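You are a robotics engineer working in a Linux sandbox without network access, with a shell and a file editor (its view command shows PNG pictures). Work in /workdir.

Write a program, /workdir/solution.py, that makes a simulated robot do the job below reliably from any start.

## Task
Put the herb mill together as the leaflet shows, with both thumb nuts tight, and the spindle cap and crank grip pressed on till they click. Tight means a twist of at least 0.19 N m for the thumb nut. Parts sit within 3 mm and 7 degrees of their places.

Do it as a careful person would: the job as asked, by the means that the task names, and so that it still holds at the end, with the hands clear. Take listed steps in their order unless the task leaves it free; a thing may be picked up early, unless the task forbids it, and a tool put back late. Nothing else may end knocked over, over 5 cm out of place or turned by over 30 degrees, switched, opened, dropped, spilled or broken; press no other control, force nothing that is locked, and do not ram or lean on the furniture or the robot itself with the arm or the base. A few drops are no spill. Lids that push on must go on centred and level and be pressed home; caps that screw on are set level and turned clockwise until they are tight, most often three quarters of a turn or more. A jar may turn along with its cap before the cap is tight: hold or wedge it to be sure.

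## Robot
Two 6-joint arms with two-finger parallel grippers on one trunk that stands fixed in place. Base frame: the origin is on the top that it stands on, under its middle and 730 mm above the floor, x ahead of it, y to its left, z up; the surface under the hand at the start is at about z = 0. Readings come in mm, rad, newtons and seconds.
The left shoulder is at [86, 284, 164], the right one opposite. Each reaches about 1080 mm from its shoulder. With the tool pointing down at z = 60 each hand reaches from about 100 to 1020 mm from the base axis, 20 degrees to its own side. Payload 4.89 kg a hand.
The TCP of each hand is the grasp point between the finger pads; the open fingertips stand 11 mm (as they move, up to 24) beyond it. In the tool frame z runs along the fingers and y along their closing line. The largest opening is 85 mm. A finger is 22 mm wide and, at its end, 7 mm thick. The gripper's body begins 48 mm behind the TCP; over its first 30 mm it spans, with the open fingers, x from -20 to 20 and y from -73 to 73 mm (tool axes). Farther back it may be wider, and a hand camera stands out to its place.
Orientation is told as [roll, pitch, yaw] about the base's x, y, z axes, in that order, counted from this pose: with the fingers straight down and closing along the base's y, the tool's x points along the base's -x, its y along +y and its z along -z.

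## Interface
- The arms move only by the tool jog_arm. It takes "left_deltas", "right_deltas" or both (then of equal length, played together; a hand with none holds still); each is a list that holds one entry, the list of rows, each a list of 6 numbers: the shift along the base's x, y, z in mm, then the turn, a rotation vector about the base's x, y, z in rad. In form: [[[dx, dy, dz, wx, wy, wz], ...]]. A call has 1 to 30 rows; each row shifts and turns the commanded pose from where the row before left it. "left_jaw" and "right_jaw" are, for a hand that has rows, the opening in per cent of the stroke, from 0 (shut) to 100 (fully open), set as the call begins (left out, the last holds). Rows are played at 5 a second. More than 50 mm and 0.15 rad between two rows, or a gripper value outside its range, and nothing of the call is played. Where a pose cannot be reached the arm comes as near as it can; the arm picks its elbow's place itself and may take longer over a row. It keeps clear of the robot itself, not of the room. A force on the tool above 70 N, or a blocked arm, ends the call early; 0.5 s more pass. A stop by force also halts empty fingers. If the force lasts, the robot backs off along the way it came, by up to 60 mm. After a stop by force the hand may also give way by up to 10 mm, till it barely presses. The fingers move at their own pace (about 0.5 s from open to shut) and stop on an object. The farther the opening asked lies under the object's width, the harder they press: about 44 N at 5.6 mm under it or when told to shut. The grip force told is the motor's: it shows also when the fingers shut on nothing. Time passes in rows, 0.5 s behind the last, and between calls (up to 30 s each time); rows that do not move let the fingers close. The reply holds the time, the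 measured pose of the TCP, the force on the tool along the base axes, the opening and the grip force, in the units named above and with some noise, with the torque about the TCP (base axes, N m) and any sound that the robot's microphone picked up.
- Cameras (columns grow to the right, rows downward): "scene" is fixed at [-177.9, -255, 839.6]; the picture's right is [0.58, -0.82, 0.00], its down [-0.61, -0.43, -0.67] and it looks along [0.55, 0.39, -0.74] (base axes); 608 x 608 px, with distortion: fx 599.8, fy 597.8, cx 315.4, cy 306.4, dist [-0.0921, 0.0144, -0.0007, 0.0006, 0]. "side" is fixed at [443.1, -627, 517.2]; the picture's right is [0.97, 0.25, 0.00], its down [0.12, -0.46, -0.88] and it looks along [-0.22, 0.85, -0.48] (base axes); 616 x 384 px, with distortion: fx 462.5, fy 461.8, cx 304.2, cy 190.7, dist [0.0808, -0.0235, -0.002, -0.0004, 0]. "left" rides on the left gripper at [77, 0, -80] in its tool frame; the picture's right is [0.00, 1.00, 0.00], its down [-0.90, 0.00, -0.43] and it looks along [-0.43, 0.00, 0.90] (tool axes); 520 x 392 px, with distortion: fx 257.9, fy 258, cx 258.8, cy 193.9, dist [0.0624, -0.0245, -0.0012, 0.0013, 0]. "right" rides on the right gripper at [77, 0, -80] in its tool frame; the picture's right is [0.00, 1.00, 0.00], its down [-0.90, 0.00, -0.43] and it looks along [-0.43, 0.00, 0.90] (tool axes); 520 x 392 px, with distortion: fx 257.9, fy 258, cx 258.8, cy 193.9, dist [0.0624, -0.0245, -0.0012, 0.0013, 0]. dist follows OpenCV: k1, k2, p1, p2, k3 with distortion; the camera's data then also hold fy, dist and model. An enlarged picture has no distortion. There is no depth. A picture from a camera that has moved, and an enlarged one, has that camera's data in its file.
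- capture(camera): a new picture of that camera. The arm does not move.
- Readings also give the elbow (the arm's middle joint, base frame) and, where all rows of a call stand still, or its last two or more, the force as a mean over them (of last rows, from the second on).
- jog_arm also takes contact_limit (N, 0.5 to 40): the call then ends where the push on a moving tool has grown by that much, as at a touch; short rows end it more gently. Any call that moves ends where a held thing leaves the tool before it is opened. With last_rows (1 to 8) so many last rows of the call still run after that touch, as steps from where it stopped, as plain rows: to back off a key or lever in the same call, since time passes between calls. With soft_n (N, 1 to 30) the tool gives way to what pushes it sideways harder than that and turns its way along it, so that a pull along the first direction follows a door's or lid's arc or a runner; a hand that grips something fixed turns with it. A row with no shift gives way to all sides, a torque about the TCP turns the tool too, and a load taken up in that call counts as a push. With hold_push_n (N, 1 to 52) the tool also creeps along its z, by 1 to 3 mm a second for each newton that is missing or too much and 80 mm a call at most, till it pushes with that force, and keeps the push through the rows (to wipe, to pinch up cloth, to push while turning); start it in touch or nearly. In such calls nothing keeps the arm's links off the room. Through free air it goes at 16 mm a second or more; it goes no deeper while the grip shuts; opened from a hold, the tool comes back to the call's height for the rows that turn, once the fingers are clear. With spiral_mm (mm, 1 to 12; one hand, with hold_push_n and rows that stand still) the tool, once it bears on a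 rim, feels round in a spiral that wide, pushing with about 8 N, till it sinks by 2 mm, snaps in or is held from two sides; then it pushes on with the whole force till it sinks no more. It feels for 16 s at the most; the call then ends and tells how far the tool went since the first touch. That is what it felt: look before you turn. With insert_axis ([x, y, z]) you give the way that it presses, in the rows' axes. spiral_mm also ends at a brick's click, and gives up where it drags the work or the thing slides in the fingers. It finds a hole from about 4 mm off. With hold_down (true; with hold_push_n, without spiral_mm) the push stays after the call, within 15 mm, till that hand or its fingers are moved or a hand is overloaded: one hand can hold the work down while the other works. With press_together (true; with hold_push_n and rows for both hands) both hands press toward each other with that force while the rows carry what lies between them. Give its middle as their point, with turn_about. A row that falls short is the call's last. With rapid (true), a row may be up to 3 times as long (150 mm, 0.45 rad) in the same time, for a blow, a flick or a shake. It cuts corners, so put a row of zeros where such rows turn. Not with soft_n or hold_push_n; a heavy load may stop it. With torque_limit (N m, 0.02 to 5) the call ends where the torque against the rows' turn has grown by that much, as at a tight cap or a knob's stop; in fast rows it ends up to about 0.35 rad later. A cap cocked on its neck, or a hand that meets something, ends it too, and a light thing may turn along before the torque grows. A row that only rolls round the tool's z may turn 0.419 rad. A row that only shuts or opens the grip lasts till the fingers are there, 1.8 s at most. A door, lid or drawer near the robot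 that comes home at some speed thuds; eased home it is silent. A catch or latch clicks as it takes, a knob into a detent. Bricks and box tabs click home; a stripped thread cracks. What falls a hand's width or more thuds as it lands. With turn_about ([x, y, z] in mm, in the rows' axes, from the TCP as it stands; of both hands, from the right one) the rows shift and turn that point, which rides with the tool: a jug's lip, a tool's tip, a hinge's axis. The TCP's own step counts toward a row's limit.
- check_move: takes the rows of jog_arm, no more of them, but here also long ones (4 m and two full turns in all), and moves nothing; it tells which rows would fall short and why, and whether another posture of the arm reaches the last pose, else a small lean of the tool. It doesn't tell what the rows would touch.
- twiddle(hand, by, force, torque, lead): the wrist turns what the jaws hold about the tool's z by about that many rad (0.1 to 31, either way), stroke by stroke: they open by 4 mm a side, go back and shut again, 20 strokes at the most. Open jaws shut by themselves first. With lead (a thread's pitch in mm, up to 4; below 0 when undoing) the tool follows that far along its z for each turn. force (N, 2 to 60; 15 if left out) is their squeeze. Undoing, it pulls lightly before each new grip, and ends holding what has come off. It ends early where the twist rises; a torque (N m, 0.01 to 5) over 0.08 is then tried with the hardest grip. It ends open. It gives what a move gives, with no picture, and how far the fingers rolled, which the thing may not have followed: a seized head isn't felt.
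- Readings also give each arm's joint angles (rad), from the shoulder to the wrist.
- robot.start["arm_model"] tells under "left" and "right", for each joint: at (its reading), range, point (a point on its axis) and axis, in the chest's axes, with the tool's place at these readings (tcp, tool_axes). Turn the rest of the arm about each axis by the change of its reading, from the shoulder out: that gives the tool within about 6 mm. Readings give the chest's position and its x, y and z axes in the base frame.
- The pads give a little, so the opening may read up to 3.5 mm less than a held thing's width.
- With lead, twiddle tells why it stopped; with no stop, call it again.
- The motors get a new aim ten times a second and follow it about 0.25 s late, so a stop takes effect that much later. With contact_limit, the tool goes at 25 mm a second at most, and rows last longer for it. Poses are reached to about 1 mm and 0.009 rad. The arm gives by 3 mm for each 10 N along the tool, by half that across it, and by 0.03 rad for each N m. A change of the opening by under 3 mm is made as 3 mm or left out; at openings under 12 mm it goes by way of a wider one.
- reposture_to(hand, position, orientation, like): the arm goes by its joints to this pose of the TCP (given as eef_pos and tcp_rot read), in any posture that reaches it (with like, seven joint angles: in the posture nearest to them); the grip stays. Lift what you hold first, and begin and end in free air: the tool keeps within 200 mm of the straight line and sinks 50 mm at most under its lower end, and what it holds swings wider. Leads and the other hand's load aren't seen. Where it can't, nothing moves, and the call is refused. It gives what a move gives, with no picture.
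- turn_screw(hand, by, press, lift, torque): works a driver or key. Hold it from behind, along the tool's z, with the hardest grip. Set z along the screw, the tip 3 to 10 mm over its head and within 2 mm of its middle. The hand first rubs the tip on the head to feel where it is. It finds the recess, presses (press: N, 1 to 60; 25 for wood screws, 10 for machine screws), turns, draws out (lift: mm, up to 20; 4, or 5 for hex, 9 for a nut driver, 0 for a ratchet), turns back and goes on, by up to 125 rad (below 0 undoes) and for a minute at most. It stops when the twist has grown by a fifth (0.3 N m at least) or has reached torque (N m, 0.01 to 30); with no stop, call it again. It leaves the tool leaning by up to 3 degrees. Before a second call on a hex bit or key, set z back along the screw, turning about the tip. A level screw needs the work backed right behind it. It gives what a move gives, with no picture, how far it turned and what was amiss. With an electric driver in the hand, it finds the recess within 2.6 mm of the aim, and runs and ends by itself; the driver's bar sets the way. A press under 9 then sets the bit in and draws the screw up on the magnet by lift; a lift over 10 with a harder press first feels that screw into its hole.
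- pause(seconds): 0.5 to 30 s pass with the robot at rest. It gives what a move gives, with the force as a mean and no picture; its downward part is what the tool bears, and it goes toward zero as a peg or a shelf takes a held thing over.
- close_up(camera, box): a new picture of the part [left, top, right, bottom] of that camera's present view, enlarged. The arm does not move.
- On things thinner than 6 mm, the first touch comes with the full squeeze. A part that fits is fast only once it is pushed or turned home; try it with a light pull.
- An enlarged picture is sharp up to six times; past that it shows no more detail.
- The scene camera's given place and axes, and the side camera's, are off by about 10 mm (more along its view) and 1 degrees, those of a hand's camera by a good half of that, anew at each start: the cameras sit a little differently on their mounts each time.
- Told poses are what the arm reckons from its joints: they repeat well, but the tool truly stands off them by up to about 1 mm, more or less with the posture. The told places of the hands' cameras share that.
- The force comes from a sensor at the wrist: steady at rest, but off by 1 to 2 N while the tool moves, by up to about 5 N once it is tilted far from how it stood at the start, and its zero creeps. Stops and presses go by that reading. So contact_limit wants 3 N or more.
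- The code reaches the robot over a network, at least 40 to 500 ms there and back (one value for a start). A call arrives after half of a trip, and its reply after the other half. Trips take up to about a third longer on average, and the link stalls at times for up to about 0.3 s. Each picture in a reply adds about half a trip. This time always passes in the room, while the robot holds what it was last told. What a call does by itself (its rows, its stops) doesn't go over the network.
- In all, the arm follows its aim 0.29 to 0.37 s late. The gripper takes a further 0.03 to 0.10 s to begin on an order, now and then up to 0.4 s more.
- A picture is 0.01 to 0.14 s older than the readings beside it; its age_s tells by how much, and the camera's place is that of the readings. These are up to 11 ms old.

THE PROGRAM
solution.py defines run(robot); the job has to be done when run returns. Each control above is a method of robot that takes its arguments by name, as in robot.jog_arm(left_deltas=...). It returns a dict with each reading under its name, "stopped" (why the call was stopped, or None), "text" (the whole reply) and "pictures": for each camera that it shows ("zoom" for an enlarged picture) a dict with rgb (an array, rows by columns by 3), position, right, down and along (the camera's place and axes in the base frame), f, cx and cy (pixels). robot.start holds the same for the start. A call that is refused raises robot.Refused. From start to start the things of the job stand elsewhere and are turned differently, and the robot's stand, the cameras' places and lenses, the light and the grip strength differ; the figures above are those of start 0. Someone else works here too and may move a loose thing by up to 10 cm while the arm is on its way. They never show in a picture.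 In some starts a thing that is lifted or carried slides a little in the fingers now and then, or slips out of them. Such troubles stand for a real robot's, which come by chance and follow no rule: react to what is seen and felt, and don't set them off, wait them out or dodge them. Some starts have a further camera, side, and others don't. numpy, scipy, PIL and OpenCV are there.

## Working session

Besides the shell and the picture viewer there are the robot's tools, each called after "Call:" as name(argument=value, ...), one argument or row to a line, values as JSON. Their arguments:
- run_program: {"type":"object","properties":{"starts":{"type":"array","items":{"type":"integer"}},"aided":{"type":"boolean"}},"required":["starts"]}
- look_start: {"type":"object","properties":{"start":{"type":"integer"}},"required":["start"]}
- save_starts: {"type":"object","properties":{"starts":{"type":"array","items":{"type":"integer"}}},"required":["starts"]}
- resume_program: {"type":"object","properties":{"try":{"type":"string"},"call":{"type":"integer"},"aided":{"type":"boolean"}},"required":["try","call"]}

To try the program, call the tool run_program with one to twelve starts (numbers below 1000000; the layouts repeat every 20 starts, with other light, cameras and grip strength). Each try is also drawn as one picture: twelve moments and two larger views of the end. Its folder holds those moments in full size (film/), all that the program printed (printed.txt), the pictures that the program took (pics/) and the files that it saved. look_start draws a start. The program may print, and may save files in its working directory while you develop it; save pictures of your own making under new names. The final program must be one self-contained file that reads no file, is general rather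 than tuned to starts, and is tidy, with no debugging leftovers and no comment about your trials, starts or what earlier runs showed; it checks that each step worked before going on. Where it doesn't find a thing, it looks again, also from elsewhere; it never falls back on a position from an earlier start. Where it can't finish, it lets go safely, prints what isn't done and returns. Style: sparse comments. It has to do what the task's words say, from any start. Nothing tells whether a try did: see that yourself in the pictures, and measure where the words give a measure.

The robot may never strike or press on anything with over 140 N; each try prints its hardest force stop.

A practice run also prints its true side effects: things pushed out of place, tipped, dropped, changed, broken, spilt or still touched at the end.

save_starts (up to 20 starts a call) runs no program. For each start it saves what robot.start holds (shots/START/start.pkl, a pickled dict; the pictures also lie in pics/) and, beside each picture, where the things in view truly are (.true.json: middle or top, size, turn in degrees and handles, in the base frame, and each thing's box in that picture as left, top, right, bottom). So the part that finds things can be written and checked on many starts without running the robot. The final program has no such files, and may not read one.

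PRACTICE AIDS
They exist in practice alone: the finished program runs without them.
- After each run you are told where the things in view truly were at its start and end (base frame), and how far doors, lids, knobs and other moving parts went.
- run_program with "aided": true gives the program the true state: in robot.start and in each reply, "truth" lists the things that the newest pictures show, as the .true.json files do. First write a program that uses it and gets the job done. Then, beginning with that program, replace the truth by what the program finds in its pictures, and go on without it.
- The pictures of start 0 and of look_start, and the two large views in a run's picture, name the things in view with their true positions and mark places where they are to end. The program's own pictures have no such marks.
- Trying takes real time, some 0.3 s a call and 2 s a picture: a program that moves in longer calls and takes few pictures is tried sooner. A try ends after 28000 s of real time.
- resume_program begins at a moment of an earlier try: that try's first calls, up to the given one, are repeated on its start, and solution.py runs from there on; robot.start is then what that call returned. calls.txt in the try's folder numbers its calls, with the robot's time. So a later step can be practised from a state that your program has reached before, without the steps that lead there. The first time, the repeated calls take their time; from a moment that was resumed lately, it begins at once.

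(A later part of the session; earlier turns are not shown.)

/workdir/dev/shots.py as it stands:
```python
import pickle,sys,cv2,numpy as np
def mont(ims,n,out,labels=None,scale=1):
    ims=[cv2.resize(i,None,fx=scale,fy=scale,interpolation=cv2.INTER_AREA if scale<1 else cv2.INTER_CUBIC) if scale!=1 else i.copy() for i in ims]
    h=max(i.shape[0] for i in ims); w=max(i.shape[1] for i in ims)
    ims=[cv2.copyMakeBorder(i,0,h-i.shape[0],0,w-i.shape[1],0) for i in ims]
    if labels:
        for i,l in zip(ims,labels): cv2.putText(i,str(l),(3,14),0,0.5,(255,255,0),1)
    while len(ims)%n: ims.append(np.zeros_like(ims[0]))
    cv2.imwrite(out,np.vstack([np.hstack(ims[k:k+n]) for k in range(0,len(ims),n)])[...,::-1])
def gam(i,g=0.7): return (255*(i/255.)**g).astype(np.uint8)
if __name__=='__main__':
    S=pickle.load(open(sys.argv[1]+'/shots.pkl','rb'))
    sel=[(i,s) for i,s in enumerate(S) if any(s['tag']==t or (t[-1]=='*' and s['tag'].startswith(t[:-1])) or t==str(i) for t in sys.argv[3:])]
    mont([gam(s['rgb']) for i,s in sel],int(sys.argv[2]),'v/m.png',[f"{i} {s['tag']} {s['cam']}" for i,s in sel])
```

```bash
cd /workdir; ls; wc -l src/* dev/*.py; cat src/a_geom.py src/b_shapes.py
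```

```text
__pycache__
dev
pics
runs
shots
solution.py
src
start0
v
   75 src/a_geom.py
  201 src/b_shapes.py
  152 src/c_vision.py
   25 dev/cal1.py
   31 dev/cal2.py
   11 dev/cal3.py
   20 dev/cal4.py
   31 dev/cal5.py
   15 dev/cal6.py
   56 dev/cal7.py
   43 dev/e1.py
   45 dev/e2.py
   22 dev/leaf.py
   13 dev/lib.py
   12 dev/mont.py
   22 dev/room.py
   13 dev/sheet.py
   14 dev/shots.py
   18 dev/t1.py
   87 dev/vis0.py
   64 dev/xlib.py
  970 total
"""Assembles the herb mill. Lengths are in mm; poses are 4 x 4 matrices in the base frame."""
import cv2
import numpy as np
from scipy.spatial.transform import Rotation

# ---------------------------------------------------------------- geometry

EX, EY, EZ = np.eye(3)
DOWN = np.diag([-1.0, 1.0, -1.0])


def rot(vector):
    return Rotation.from_rotvec(vector).as_matrix()


def rotvec(matrix):
    return Rotation.from_matrix(matrix[:3, :3]).as_rotvec()


def frame(position=(0, 0, 0), matrix=np.eye(3)):
    pose = np.eye(4)
    pose[:3, :3], pose[:3, 3] = matrix, position
    return pose


def shift(x=0.0, y=0.0, z=0.0):
    return frame((x, y, z))


def turn(degrees, axis=EZ):
    return frame(matrix=rot(np.radians(degrees) * axis))


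def flat(x, y, yaw=0.0, z=0.0):
    return shift(x, y, z) @ turn(yaw)


def nudge(six):
    """The pose for a shift in mm and a rotation vector in degrees."""
    return frame(six[:3], rot(np.radians(six[3:])))


def inv(pose):
    return frame(-pose[:3, :3].T @ pose[:3, 3], pose[:3, :3].T)


def apply(pose, points):
    return np.asarray(points, float) @ pose[:3, :3].T + pose[:3, 3]


def yaw_of(pose):
    return np.degrees(np.arctan2(pose[1, 0] - pose[0, 1], pose[0, 0] + pose[1, 1]))


def tilt_of(pose):
    return np.degrees(np.arccos(np.clip(pose[2, 2], -1, 1)))


def wrap(angle, period=360.0):
    return (angle + period / 2) % period - period / 2


def norm(vectors):
    return np.linalg.norm(vectors, axis=-1)


def unit(vectors):
    return vectors / np.maximum(norm(vectors), 1e-9)[..., None]


def spokes(count):
    angles = np.arange(count) * 2 * np.pi / count
    return np.c_[np.cos(angles), np.sin(angles), np.zeros(count)]


# ---------------------------------------------------------------- what things look like


class Shape:
    """A thing's visible edges, and the convex solids that hide edges and that the arms avoid."""

    def __init__(self, spacing=2.0):
        self.spacing = spacing
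        self.points, self.tangents = np.zeros((0, 3)), np.zeros((0, 3))
        self.solids, self.cones, self.blocks = [], [], []

    def add(self, points, tangents):
        self.points = np.r_[self.points, points]
        self.tangents = np.r_[self.tangents, np.broadcast_to(tangents, points.shape)]
        return self

    def line(self, start, end, least=3):
        start, end = np.array(start, float), np.array(end, float)
        count = max(least, int(norm(end - start) / self.spacing))
        share = 0.04 + 0.92 * (np.arange(count)[:, None] + 0.5) / count
        return self.add(start + share * (end - start), unit(end - start))

    def polygon(self, corners, z):
        for start, end in zip(corners, corners[1:] + corners[:1]):
            self.line((*start, z), (*end, z))
        return self

    def rectangle(self, half_x, y0, y1, z):
        return self.polygon([(-half_x, y0), (half_x, y0), (half_x, y1), (-half_x, y1)], z)

    def circle(self, radius, z, x=0.0):
        out = spokes(max(17, int(2 * np.pi * radius / self.spacing)))
        return self.add(out * radius + (x, 0, z), np.cross(EZ, out))

    def box(self, xs, ys, zs):
        low, high = np.sort(np.array([xs, ys, zs], float)).T
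        self.solids.append((np.r_[np.eye(3), -np.eye(3)], np.r_[high, -low]))
        self.blocks.append([*(low + high) / 2, *(high - low) / 2, 0.0])
        return self

    def lathe(self, profile, x=0.0):
        """A turned body from (radius, height) pairs; its outline depends on the point of view."""
        out = spokes(20)
        for (r0, z0), (r1, z1) in zip(profile, profile[1:]):
            normals = unit(out - (r1 - r0) / (z1 - z0) * EZ)
            offsets = np.sum(normals * (out * r0 * 0.988 + (x, 0, z0)), 1)
            self.solids.append((np.r_[normals, [EZ, -EZ]], np.r_[offsets, z1 + 0.2, 0.2 - z0]))
            self.cones.append((x, r0, z0, r1, z1))
            self.blocks.append([x, 0, (z0 + z1) / 2, 0, 0, (z1 - z0) / 2, max(r0, r1)])
        return self

    def hides(self, points, eye):
        hidden = np.zeros(len(points), bool)
        for normals, offsets in self.solids:
            rate = (eye - points) @ normals.T
            cut = (offsets - 0.35 - points @ normals.T) / np.where(rate == 0, 1e-12, rate)
            enter = np.where(rate < 0, cut, 0).max(1).clip(0)
            hidden |= enter < np.where(rate >= 0, cut, 1).min(1).clip(None, 1)
        return hidden

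    def outline(self, eye):
        """Points and directions of the edges that can be seen from the eye."""
        edges = Shape(self.spacing).add(self.points, self.tangents)
        for x, r0, z0, r1, z1 in self.cones:
            dx, dy, dz = eye - (x, 0, z0)
            cosine = (r0 + (r1 - r0) / (z1 - z0) * dz) / max(np.hypot(dx, dy), 1e-6)
            if abs(cosine) < 0.85:
                for angle in np.arctan2(dy, dx) + np.array([-1, 1]) * np.arccos(cosine):
                    out = np.array([np.cos(angle), np.sin(angle), 0])
                    edges.line(out * r0 + (x, 0, z0), out * r1 + (x, 0, z1), 1)
        seen = ~self.hides(edges.points, eye)
        return edges.points[seen], edges.tangents[seen]

    def balls(self):
        """Spheres (x, y, z, radius) that roughly fill the shape."""
        balls = []
        for *centre, hx, hy, hz, radius in self.blocks:
            half = np.array([hx + radius, hy + radius, hz])
            size = np.clip(half.min(), 3.0, 9.0)
            reach = np.maximum(half - size, 0)
            axes = [np.linspace(-r, r, int(np.ceil(r / 9)) + 1) for r in reach]
            grid = np.stack(np.meshgrid(*axes), -1).reshape(-1, 3)
            if radius:
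                grid[:, :2] *= np.minimum(1, reach[0] / np.maximum(norm(grid[:, :2]), 1e-9))[:, None]
            balls.append(np.c_[grid + centre, np.full(len(grid), size)])
        return np.concatenate(balls)


STUD_X, STUD_TOP, PIN_X, PIN_TOP = 62.0, 104.0, 70.2, 19.0
BUSH_TOP, FRONT_Y, FLOOR_Z = 66.2, -44.8, 8.0
SPINDLE_LENGTH, SPINDLE_SHOULDER, SPINDLE_IN_STAND = 109.0, 88.2, 4.0
PAD_LENGTH = 37.6


def fingertip(opening):
    """How far the fingertips stand beyond the TCP."""
    return np.sqrt(57.0 ** 2 - (opening / 2 - 6) ** 2) - 32.8


def pads_shape(opening):
    shape, tip = Shape(1.6), fingertip(opening)
    root = tip - PAD_LENGTH
    for side in (-1, 1):
        face, inner, outer = side * (opening / 2 + np.array([0, 1.57, 6.62]))
        shape.line((-11.02, face, root), (-11.02, face, tip - 4.8)).line((-6.2, face, tip), (6.2, face, tip), 10)
        shape.line((11.02, inner, root), (11.02, inner, tip - 4.8))
        shape.line((11.02, outer, root), (11.02, outer, tip - 4.8))
        shape.line((11.02, inner, root), (11.02, outer, root), 7).line((11.02, face, root), (-11.02, face, root), 6)
        shape.line((9.42, face, tip - 1.23), (9.42, outer, tip - 1.23), 7)
    return shape


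def fingers_shape(opening):
    shape, tip = Shape(), fingertip(opening)
    for side in (-1, 1):
        face = side * (opening / 2 - 0.3)
        shape.box((-11.8, 11.8), (face, face + side * 8), (tip - PAD_LENGTH, tip + 0.3))
        shape.box((-9, 9), (face, face + side * 16), (tip - PAD_LENGTH, tip - 3))
        shape.box((-19, 19), (face + side, face + side * 45), (-90, tip - PAD_LENGTH - 1))
    return shape


def housing_shape():
    shape = Shape(4.0).rectangle(75, -47, 47, 66).rectangle(80, -80, 55, 0).rectangle(79.8, -79.8, 54.8, 7.7)
    shape.box((-80, 80), (-80, 55), (0, FLOOR_Z)).box((-70, 70), (-44.7, 44.7), (0, 52))
    shape.box((-75, 75), (-47, 47), (52, 66))
    shape.spacing = 2.0
    shape.circle(25.65, 66).circle(9.03, BUSH_TOP).circle(5.5, BUSH_TOP)
    for x in (-STUD_X, STUD_X):
        shape.circle(7.5, 90.1, x).lathe([(7.5, 66), (7.5, 90.1)], x).lathe([(3, 90.1), (3, STUD_TOP)], x)
    return shape


def drawer_shape():
    shape = Shape(3.0).rectangle(27.7, 0.6, 79, 31).rectangle(24.2, 3.9, 75.7, 31)
    shape.spacing = 2.0
    shape.rectangle(29.8, -7.4, 0, 38).rectangle(29.8, -7.4, 0, 0)
    for x in (-8, 8):
        shape.line((x, -25, 19), (x, -13.5, 19))
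    shape.box((-27.7, 27.7), (0, 79), (0, 31)).box((-29.8, 29.8), (-7.4, 0), (0, 38))
    return shape.box((-6, 6), (-26, -7.4), (13, 25))


def spindle_shape():
    shape = Shape(3.0).lathe([(4, 0), (4, SPINDLE_SHOULDER)]).circle(4, SPINDLE_SHOULDER)
    shape.spacing = 0.7
    shape.rectangle(2.5, -2.5, 2.5, SPINDLE_LENGTH)
    return shape.box((-2.6, 2.6), (-2.6, 2.6), (SPINDLE_SHOULDER, SPINDLE_LENGTH))


def stand_shape():
    shape = Shape(2.5).rectangle(27.3, -27.3, 27.3, 30).rectangle(27.4, -27.4, 27.4, 0).circle(4.8, 30)
    return shape.box((-27.4, 27.4), (-27.4, 27.4), (0, 30))


def hopper_shape():
    corners = [(74, -13), (74, 13), (60.2, 26.9), (-60.2, 26.9)]
    corners += [(-x, -y) for x, y in corners]
    shape = Shape(4.0).polygon(corners, 3.5).polygon(corners, 0)
    shape.box((-60, 60), (-26.9, 26.9), (0, 3.5)).box((-74, 74), (-13, 13), (0, 3.5))
    shape.spacing = 2.0
    shape.lathe([(21, 3.5), (30, 26), (30, 42)])
    for radius in (30, 26.95, 10.05, 4.65):
        shape.circle(radius, 42)
    for side in (-1, 1):
        shape.circle(4.1, 3.5, side * STUD_X)
        shape.line((side * 10, 4, 42), (side * 26, 4, 42)).line((side * 10, -4, 42), (side * 26, -4, 42))
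    return shape


def crank_shape():
    bar = [(10, -6.8), (79, -6.8), (79, 6.8), (10, 6.8)]
    shape = Shape(2.5).polygon(bar, 4.8).polygon(bar, 0).box((9, 79), (-6.8, 6.8), (0, 4.8))
    shape.spacing = 1.5
    shape.circle(10.75, 11.9).circle(10.75, 0).lathe([(10.75, 0), (10.75, 11.9)]).rectangle(3.3, -3.3, 3.3, 11.9)
    return shape.lathe([(3, 4.8), (3, PIN_TOP - 1)], PIN_X).circle(2.05, PIN_TOP, PIN_X)


def turned(profile, rims, spacing=1.5):
    shape = Shape(spacing).lathe(profile)
    for radius, z in rims:
        shape.circle(radius, z)
    return shape


SHAPES = {
    "housing": housing_shape(),
    "drawer": drawer_shape(),
    "stand": stand_shape(),
    "spindle": spindle_shape(),
    "spring": turned([(7.4, 1), (7.4, 11)], [(7.4, 10.5), (5.4, 10.5), (7.4, 1)], 1.0),
    "cone": turned([(15.6, 0), (15.6, 8), (8.7, 20)], [(15.6, 0), (8.7, 20), (4.25, 20)], 1.0),
    "ring": turned([(25, 0), (25, 30)], [(25, 30), (19.45, 30), (25, 0)], 2.0),
    "hopper": hopper_shape(),
    "nut": turned([(9, 0), (9, 7.5), (12.3, 7.9), (12.3, 22)], [(12.3, 22), (3.45, 22), (12.3, 7.9)], 1.2),
    "crank": crank_shape(),
    "cap": turned([(10, 0), (10, 12), (7.5, 15)], [(10, 0), (10, 12), (7.5, 15)], 1.2),
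    "grip": turned([(9.5, 0), (12, 10), (13, 24), (11, 31)], [(9.5, 0), (13, 24), (11, 31)]),
}
```

```bash
cd /workdir; cat src/c_vision.py; cat dev/lib.py dev/t1.py; cat dev/xlib.py; cat dev/mk.sh
```

```text
# ---------------------------------------------------------------- fitting shapes to pictures


class View:
    """An undistorted picture, its camera's pose, and the things that may block its sight."""

    def __init__(self, picture, pose, blockers=()):
        self.rgb, self.pose, self.blockers = picture["rgb"], pose, list(blockers)
        self.focal, self.centre = picture["f"], np.array([picture["cx"], picture["cy"]])
        self.size = np.array(self.rgb.shape[1::-1])
        self.image = cv2.GaussianBlur(self.rgb.astype(np.float32), (0, 0), 0.9)
        self.field, self.grain = edge_field(self.image)
        self.blurred = {0: self.field}

    def pixels(self, points):
        local = apply(inv(self.pose), points)
        return local[..., :2] / np.maximum(local[..., 2:], 1.0) * self.focal + self.centre

    def inside(self, pixels, border=3):
        return np.all((pixels > border) & (pixels < self.size - 1 - border), -1)

    def blocked(self, points):
        hidden = np.zeros(len(points), bool)
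        for pose, shape in self.blockers:
            hidden |= shape.hides(apply(inv(pose), points), apply(inv(pose), self.pose[:3, 3]))
        return hidden

    def edges(self, shape, pose):
        points, tangents = shape.outline(apply(inv(pose), self.pose[:3, 3]))
        placed = apply(pose, points)
        seen = self.inside(self.pixels(placed)) & ~self.blocked(placed)
        return points[seen], tangents[seen]

    def trace(self, points, tangents, poses):
        """Pixels and edge directions for a stack of poses."""
        local = inv(self.pose) @ poses
        at = points @ local[..., :3, :3].swapaxes(-1, -2) + local[..., None, :3, 3]
        along = tangents @ local[..., :3, :3].swapaxes(-1, -2)
        ray = at[..., :2] / np.maximum(at[..., 2:], 1.0)
        return ray * self.focal + self.centre, unit(along[..., :2] - ray * along[..., 2:])

    def agreement(self, points, tangents, poses, blur=0):
        """Per pose and point: 1 where the picture has an edge that runs the same way."""
        if blur not in self.blurred:
            self.blurred[blur] = cv2.GaussianBlur(self.field, (0, 0), blur)
        pixels, along = self.trace(points, tangents, poses)
        at = np.clip(np.rint(pixels), 0, self.size - 1).astype(int)
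        field = self.blurred[blur][at[..., 1], at[..., 0]]
        ax, ay = along[..., 0], along[..., 1]
        return (field[..., 0] * (ay * ay - ax * ax) - field[..., 1] * 2 * ax * ay) * self.inside(pixels)

    def nearest_edges(self, points, tangents, pose, reach):
        """Lines (normal, offset) of the picture's edges next to the points, and which were found."""
        pixels, along = self.trace(points, tangents, pose)
        normals = np.c_[-along[:, 1], along[:, 0]]
        steps = np.arange(-reach - 1.0, reach + 1.1, 0.5)
        profile = 0.0
        for aside in (-1.5, 0.0, 1.5):
            at = (pixels + aside * along)[:, None] + normals[:, None] * steps[:, None]
            profile += cv2.remap(self.image, at.astype(np.float32), None, cv2.INTER_LINEAR,
                                 borderMode=cv2.BORDER_REPLICATE) / 3
        slope = norm(profile[:, 2:] - profile[:, :-2])
        before, peak, after, steps = slope[:, :-2], slope[:, 1:-1], slope[:, 2:], steps[2:-2]
        merit = np.sqrt(peak) * np.exp(-(steps / reach) ** 2)
        merit *= (peak >= after) & (peak > before) & (peak > 0.8 * self.grain)
        best = np.arange(len(points)), merit.argmax(1)
        bend = np.minimum(before[best] - 2 * peak[best] + after[best], -1e-6)
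        offsets = steps[best[1]] + 0.25 * (before[best] - after[best]) / bend
        return normals, np.sum(pixels * normals, 1) + offsets, merit[best] > 0


def edge_field(image):
    """Edge direction as a doubled angle, with a length that saturates above the picture's grain."""
    gx, gy = (cv2.Sobel(image, cv2.CV_32F, *order, scale=1 / 8) for order in ((1, 0), (0, 1)))
    xx, yy, xy = (gx * gx).sum(2), (gy * gy).sum(2), (gx * gy).sum(2)
    grain = max(2.2 * float(np.sqrt(np.percentile((xx + yy)[::3, ::3], 35))), 1.5)
    return np.dstack([xx - yy, 2 * xy]) / (xx + yy + grain ** 2)[..., None], grain


def nudged(pose, sixes, pivot):
    moves = np.tile(np.eye(4), (len(sixes), 1, 1))
    moves[:, :3, :3] = rot(np.radians(sixes[:, 3:]))
    moves[:, :3, 3] = sixes[:, :3] + pivot - moves[:, :3, :3] @ pivot
    return pose @ moves


def search(shape, views, guess, spans, pivot):
    """Coarse-to-fine search for the best-matching poses within the spans (mm and degrees)."""
    sights = [(view, *view.edges(shape, guess)) for view in views]
    sights = [(view, p[::1 + len(p) // 260], t[::1 + len(p) // 260]) for view, p, t in sights if len(p)]
    if not sights:
        return np.zeros((1, 6))
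    probes = nudged(guess, np.r_[np.zeros((1, 6)), np.eye(6)], pivot)
    traces = [view.trace(p, t, probes)[0] for view, p, t in sights]
    gain = np.max([norm(trace[1:] - trace[0]).mean(1) for trace in traces], 0) + 1e-6
    cell = 2
    while np.prod(2 * np.rint(spans * gain / cell) + 1) > 5000:
        cell *= 2
    counts = np.rint(spans * gain / cell)
    grid = np.stack(np.meshgrid(*[np.arange(-n, n + 1) for n in counts]), -1).reshape(-1, 6) * cell / gain
    around = np.stack(np.meshgrid(*[[-1, 0, 1] if span else [0] for span in spans]), -1).reshape(-1, 6)
    while True:
        poses = nudged(guess, grid, pivot)
        score = sum(view.agreement(p, t, poses, 0.55 * cell if cell > 1 else 0).sum(1) for view, p, t in sights)
        best = []
        for index in np.argsort(-score)[:400]:
            if all(np.abs((grid[index] - other) * gain).max() > 1.5 * cell for other in best):
                best.append(grid[index])
                if len(best) == (3 if cell == 1 else min(24, 2500 // len(around))):
                    break
        if cell == 1:
            return np.array(best)
        cell //= 2
        grid = (np.array(best)[:, None] + around * cell / gain).reshape(-1, 6)
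        grid = grid[np.all(np.abs(grid) <= spans + 2 * cell / gain, 1)]


def refine(shape, views, guess, six, sigmas, pivot):
    """Robust least squares on the nearest edges; sigmas say how far each freedom may stray."""
    free = np.flatnonzero(sigmas)
    six = six.copy()
    for reach in (3.0, 2.5, 2.0, 2.0):
        pose, sights = nudged(guess, six[None], pivot)[0], []
        for view in views:
            points, tangents = view.edges(shape, pose)
            if len(points):
                normals, offsets, found = view.nearest_edges(points, tangents, pose, reach)
                sights.append((view, points[found], tangents[found], normals[found], offsets[found]))
        for _ in range(3 if sights else 0):
            poses = nudged(guess, np.r_[[six], six + 0.01 * np.eye(6)[free]], pivot)
            errors = np.hstack([np.sum(view.trace(p, t, poses)[0] * n, -1) - d for view, p, t, n, d in sights])
            slopes, weights = (errors[1:] - errors[0]) / 0.01, 0.3 / (1 + (errors[0] * 3 / reach) ** 2)
            prior = sigmas[free] ** -2.0
            six[free] -= np.linalg.solve((slopes * weights) @ slopes.T + np.diag(prior),
                                         (slopes * weights) @ errors[0] + prior * six[free])
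    return nudged(guess, six[None], pivot)[0]


def match(shape, views, pose):
    """How well the pictures bear out the shape at this pose: about 0 for not at all, 1 at best."""
    scores = np.concatenate([view.agreement(*view.edges(shape, pose), pose) for view in views])
    return float(scores.sum() / max(len(scores), 25))


def locate(shape, views, guess, spans, sigmas=None, pivot=(0, 0, 0)):
    spans, pivot = np.array(spans, float), np.array(pivot, float)
    sigmas = spans if sigmas is None else np.array(sigmas, float)
    poses = [refine(shape, views, guess, six, sigmas, pivot) for six in search(shape, views, guess, spans, pivot)]
    scores = [match(shape, views, pose) for pose in poses]
    return poses[int(np.argmax(scores))], max(scores)


import glob,pickle,sys,json,time
sys.path.insert(0,'/workdir/dev')
from shots import mont,gam
exec(''.join(open(f).read() for f in sorted(glob.glob('/workdir/src/*.py'))))
np.set_printoptions(suppress=True,precision=2,linewidth=200)
def overlay(view,items,scale=1):
    im=cv2.resize(gam(view.rgb),None,fx=scale,fy=scale,interpolation=cv2.INTER_CUBIC)
    for shape,pose in items:
        p,t=view.edges(shape,pose)
        if not len(p): continue
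        for u,a in zip(view.trace(p,t,pose)[0],view.agreement(p,t,pose)):
            cv2.circle(im,tuple(np.round(((u+.5)*scale-.5)*16).astype(int)),12,(0,255,255) if a>.3 else (255,0,255),-1,cv2.LINE_AA,4)
    return im
from lib import *
S=pickle.load(open('runs/004_start2/shots.pkl','rb'))
a=np.arctan2(.4307,.9025)
MOUNT=frame([77,0,-80],np.c_[[0,1,0],[-np.cos(a),0,-np.sin(a)],[-np.sin(a),0,np.cos(a)]])
def told(p): return frame(p['position'],Rotation.from_matrix(np.c_[p['right'],p['down'],p['along']]).as_matrix())
C={}
for i in (1,9,55,59):
    t=time.time();v=View(S[i],MOUNT)
    P,q=locate(pads_shape(85.2),[v],np.eye(4),[12,12,12,0,0,0],[12,12,12,2,2,2]);c=inv(MOUNT)@inv(P)@MOUNT;C[S[i]['cam']]=c
    print(i,c[:3,3],np.degrees(rotvec(c)),q,v.grain,time.time()-t)
G={'housing':('housing',flat(267,119,27)),'hopper':('hopper',flat(442,-77,92)),'thumb nut2':('nut',flat(377,-96)),'cone burr':('cone',flat(293,-54)),'crank grip':('grip',flat(457,38)),'crank':('crank',flat(150.5,-145.5,85)),'catch drawer':('drawer',flat(287,367,-116)),'ring burr':('ring',flat(386,256)),'spindle':('stand',flat(428,148,-101)),'burr spring':('spring',flat(478,423))}
rng=np.random.default_rng(0)
for p in S:
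    if p['tag'] in G and not(p['tag']=='housing' and rng.random()<.7):
        n,g=G[p['tag']];v=View(p,told(p)@C[p['cam']]);t=time.time()
        yaw=8 if n in('housing','hopper','crank','drawer','stand') else 0
        P,q=locate(SHAPES[n],[v],g@flat(*rng.uniform(-6,6,2),rng.uniform(-.6,.6)*yaw),[9,9,0,0,0,yaw])
        print(n,P[:2,3],round(yaw_of(P),2),round(q,2),round(v.grain,1),round(time.time()-t,2))
import numpy as np, cv2, pickle, time
from scipy.spatial.transform import Rotation as Rot
R0=np.diag([-1.,1.,-1.])
def rpy2R(r): return Rot.from_euler('xyz',r).as_matrix()@R0
def Rz(a): return Rot.from_rotvec([0,0,a]).as_matrix()
def Ry(a): return Rot.from_rotvec([0,a,0]).as_matrix()
def Rx(a): return Rot.from_rotvec([a,0,0]).as_matrix()
def tool(yaw,pitch=0.): return Rz(np.radians(yaw))@Ry(np.radians(pitch))@R0
def proj(p,P):
    d=np.asarray(P,float)-p['position']
    x=d@p['right']/(d@p['along']); y=d@p['down']/(d@p['along'])
    return np.stack([x*p['f']+p['cx'],y*p['f']+p['cy']],-1)
class X:
    def __init__(s,robot):
        s.r=robot; s.last=robot.start; s.shots=[]; s.n=0
        if 'left_eef_pos' not in s.last: s.last=robot.pause(seconds=0.5)
    def pose(s,h): return np.array(s.last[h+'_eef_pos'],float), rpy2R(s.last[h+'_tcp_rot'])
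    def rep(s,h,tag=''):
        l=s.last
        print(tag,'t',l['clock'],l[h+'_eef_pos'],l[h+'_tcp_rot'],'F',l[h+'_ft_force'],'M',l[h+'_moment'],'w',l[h+'_gripper_width'],l[h+'_grip_force'],l['stopped'] or '', s.extra())
    def extra(s):
        known=('clock','left_','right_','chest','left joints','right joints')
        return ' | '.join(x for x in s.last['text'].split('\n') if not x.startswith(known))
    def jog(s,h,rows,jaw=None,**k):
        a={h+'_deltas':[[list(map(float,r)) for r in rows]]}
        if jaw is not None: a[h+'_jaw']=float(np.clip(jaw/85*100,0,100))
        s.last=s.r.jog_arm(**a,**k); return s.last
    def move(s,h,P,R=None,step=40,jaw=None,turn=None,tail=0,**k):
        p,Rc=s.pose(h)
        if R is None: R=Rc
        d=np.asarray(P,float)-p; w=Rot.from_matrix(R@Rc.T).as_rotvec()
        n=int(max(1,np.ceil(np.linalg.norm(d)/step),np.ceil(np.linalg.norm(w)/0.14)))
        rows=[np.r_[d,w]/n]*n+[np.zeros(6)]*tail
        for i in range(0,len(rows),30):
            s.jog(h,rows[i:i+30],jaw,**k)
            if s.last['stopped']: print('STOP',s.last['stopped']); break
        return s.last
    def snap(s,h,tag,box=None):
        r=s.r.capture(camera=h) if box is None else s.r.close_up(camera=h,box=[float(b) for b in box])
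        p=dict(r['pictures'][h if box is None else 'zoom']); p['tag']=tag; p['cam']=h; p['zoom']=box is not None
        p['read']={k:v for k,v in s.last.items() if k not in('pictures','truth','text')}
        p['truth']=r.get('truth')
        s.shots.append(p); return p
    def campose(s,h):
        p,R=s.pose(h)
        return dict(position=p+R@[77,0,-80],right=R@[0,1,0],down=R@[-.9025,0,-.4307],along=R@[-.4307,0,.9025],f=257.9,cx=258.8,cy=193.9)
    def zoom(s,h,tag,P,rad):
        c=s.campose(h) if h in('left','right') else s.r.start['pictures'][h]
        W,H=(520,392) if h in('left','right') else c['rgb'].shape[1::-1]
        u=proj(c,P); r=rad*c['f']/((np.array(P)-c['position'])@c['along'])
        hh=min(max(r,H/12),H/2); ww=hh*W/H
        x=np.clip(u[0],ww,W-ww); y=np.clip(u[1],hh,H-hh)
        return s.snap(h,tag,[x-ww,y-hh,x+ww,y+hh])
    def aim(s,h,P,dist,yaw,pitch):
        R=tool(yaw,pitch); cam=np.array(P,float)-dist*(R@[-.4307,0,.9025])
        return cam-R@[77,0,-80],R
    def save(s): pickle.dump(s.shots,open('shots.pkl','wb'))
def truth(robot):
    T={}
    for o in robot.start['truth']:
        n=o['name']
        if n in T: n+='2'
        T[n]=o
    return T
#!/bin/bash
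cat /workdir/dev/xlib.py "$@" > /workdir/solution.py; python3 -m py_compile /workdir/solution.py
```

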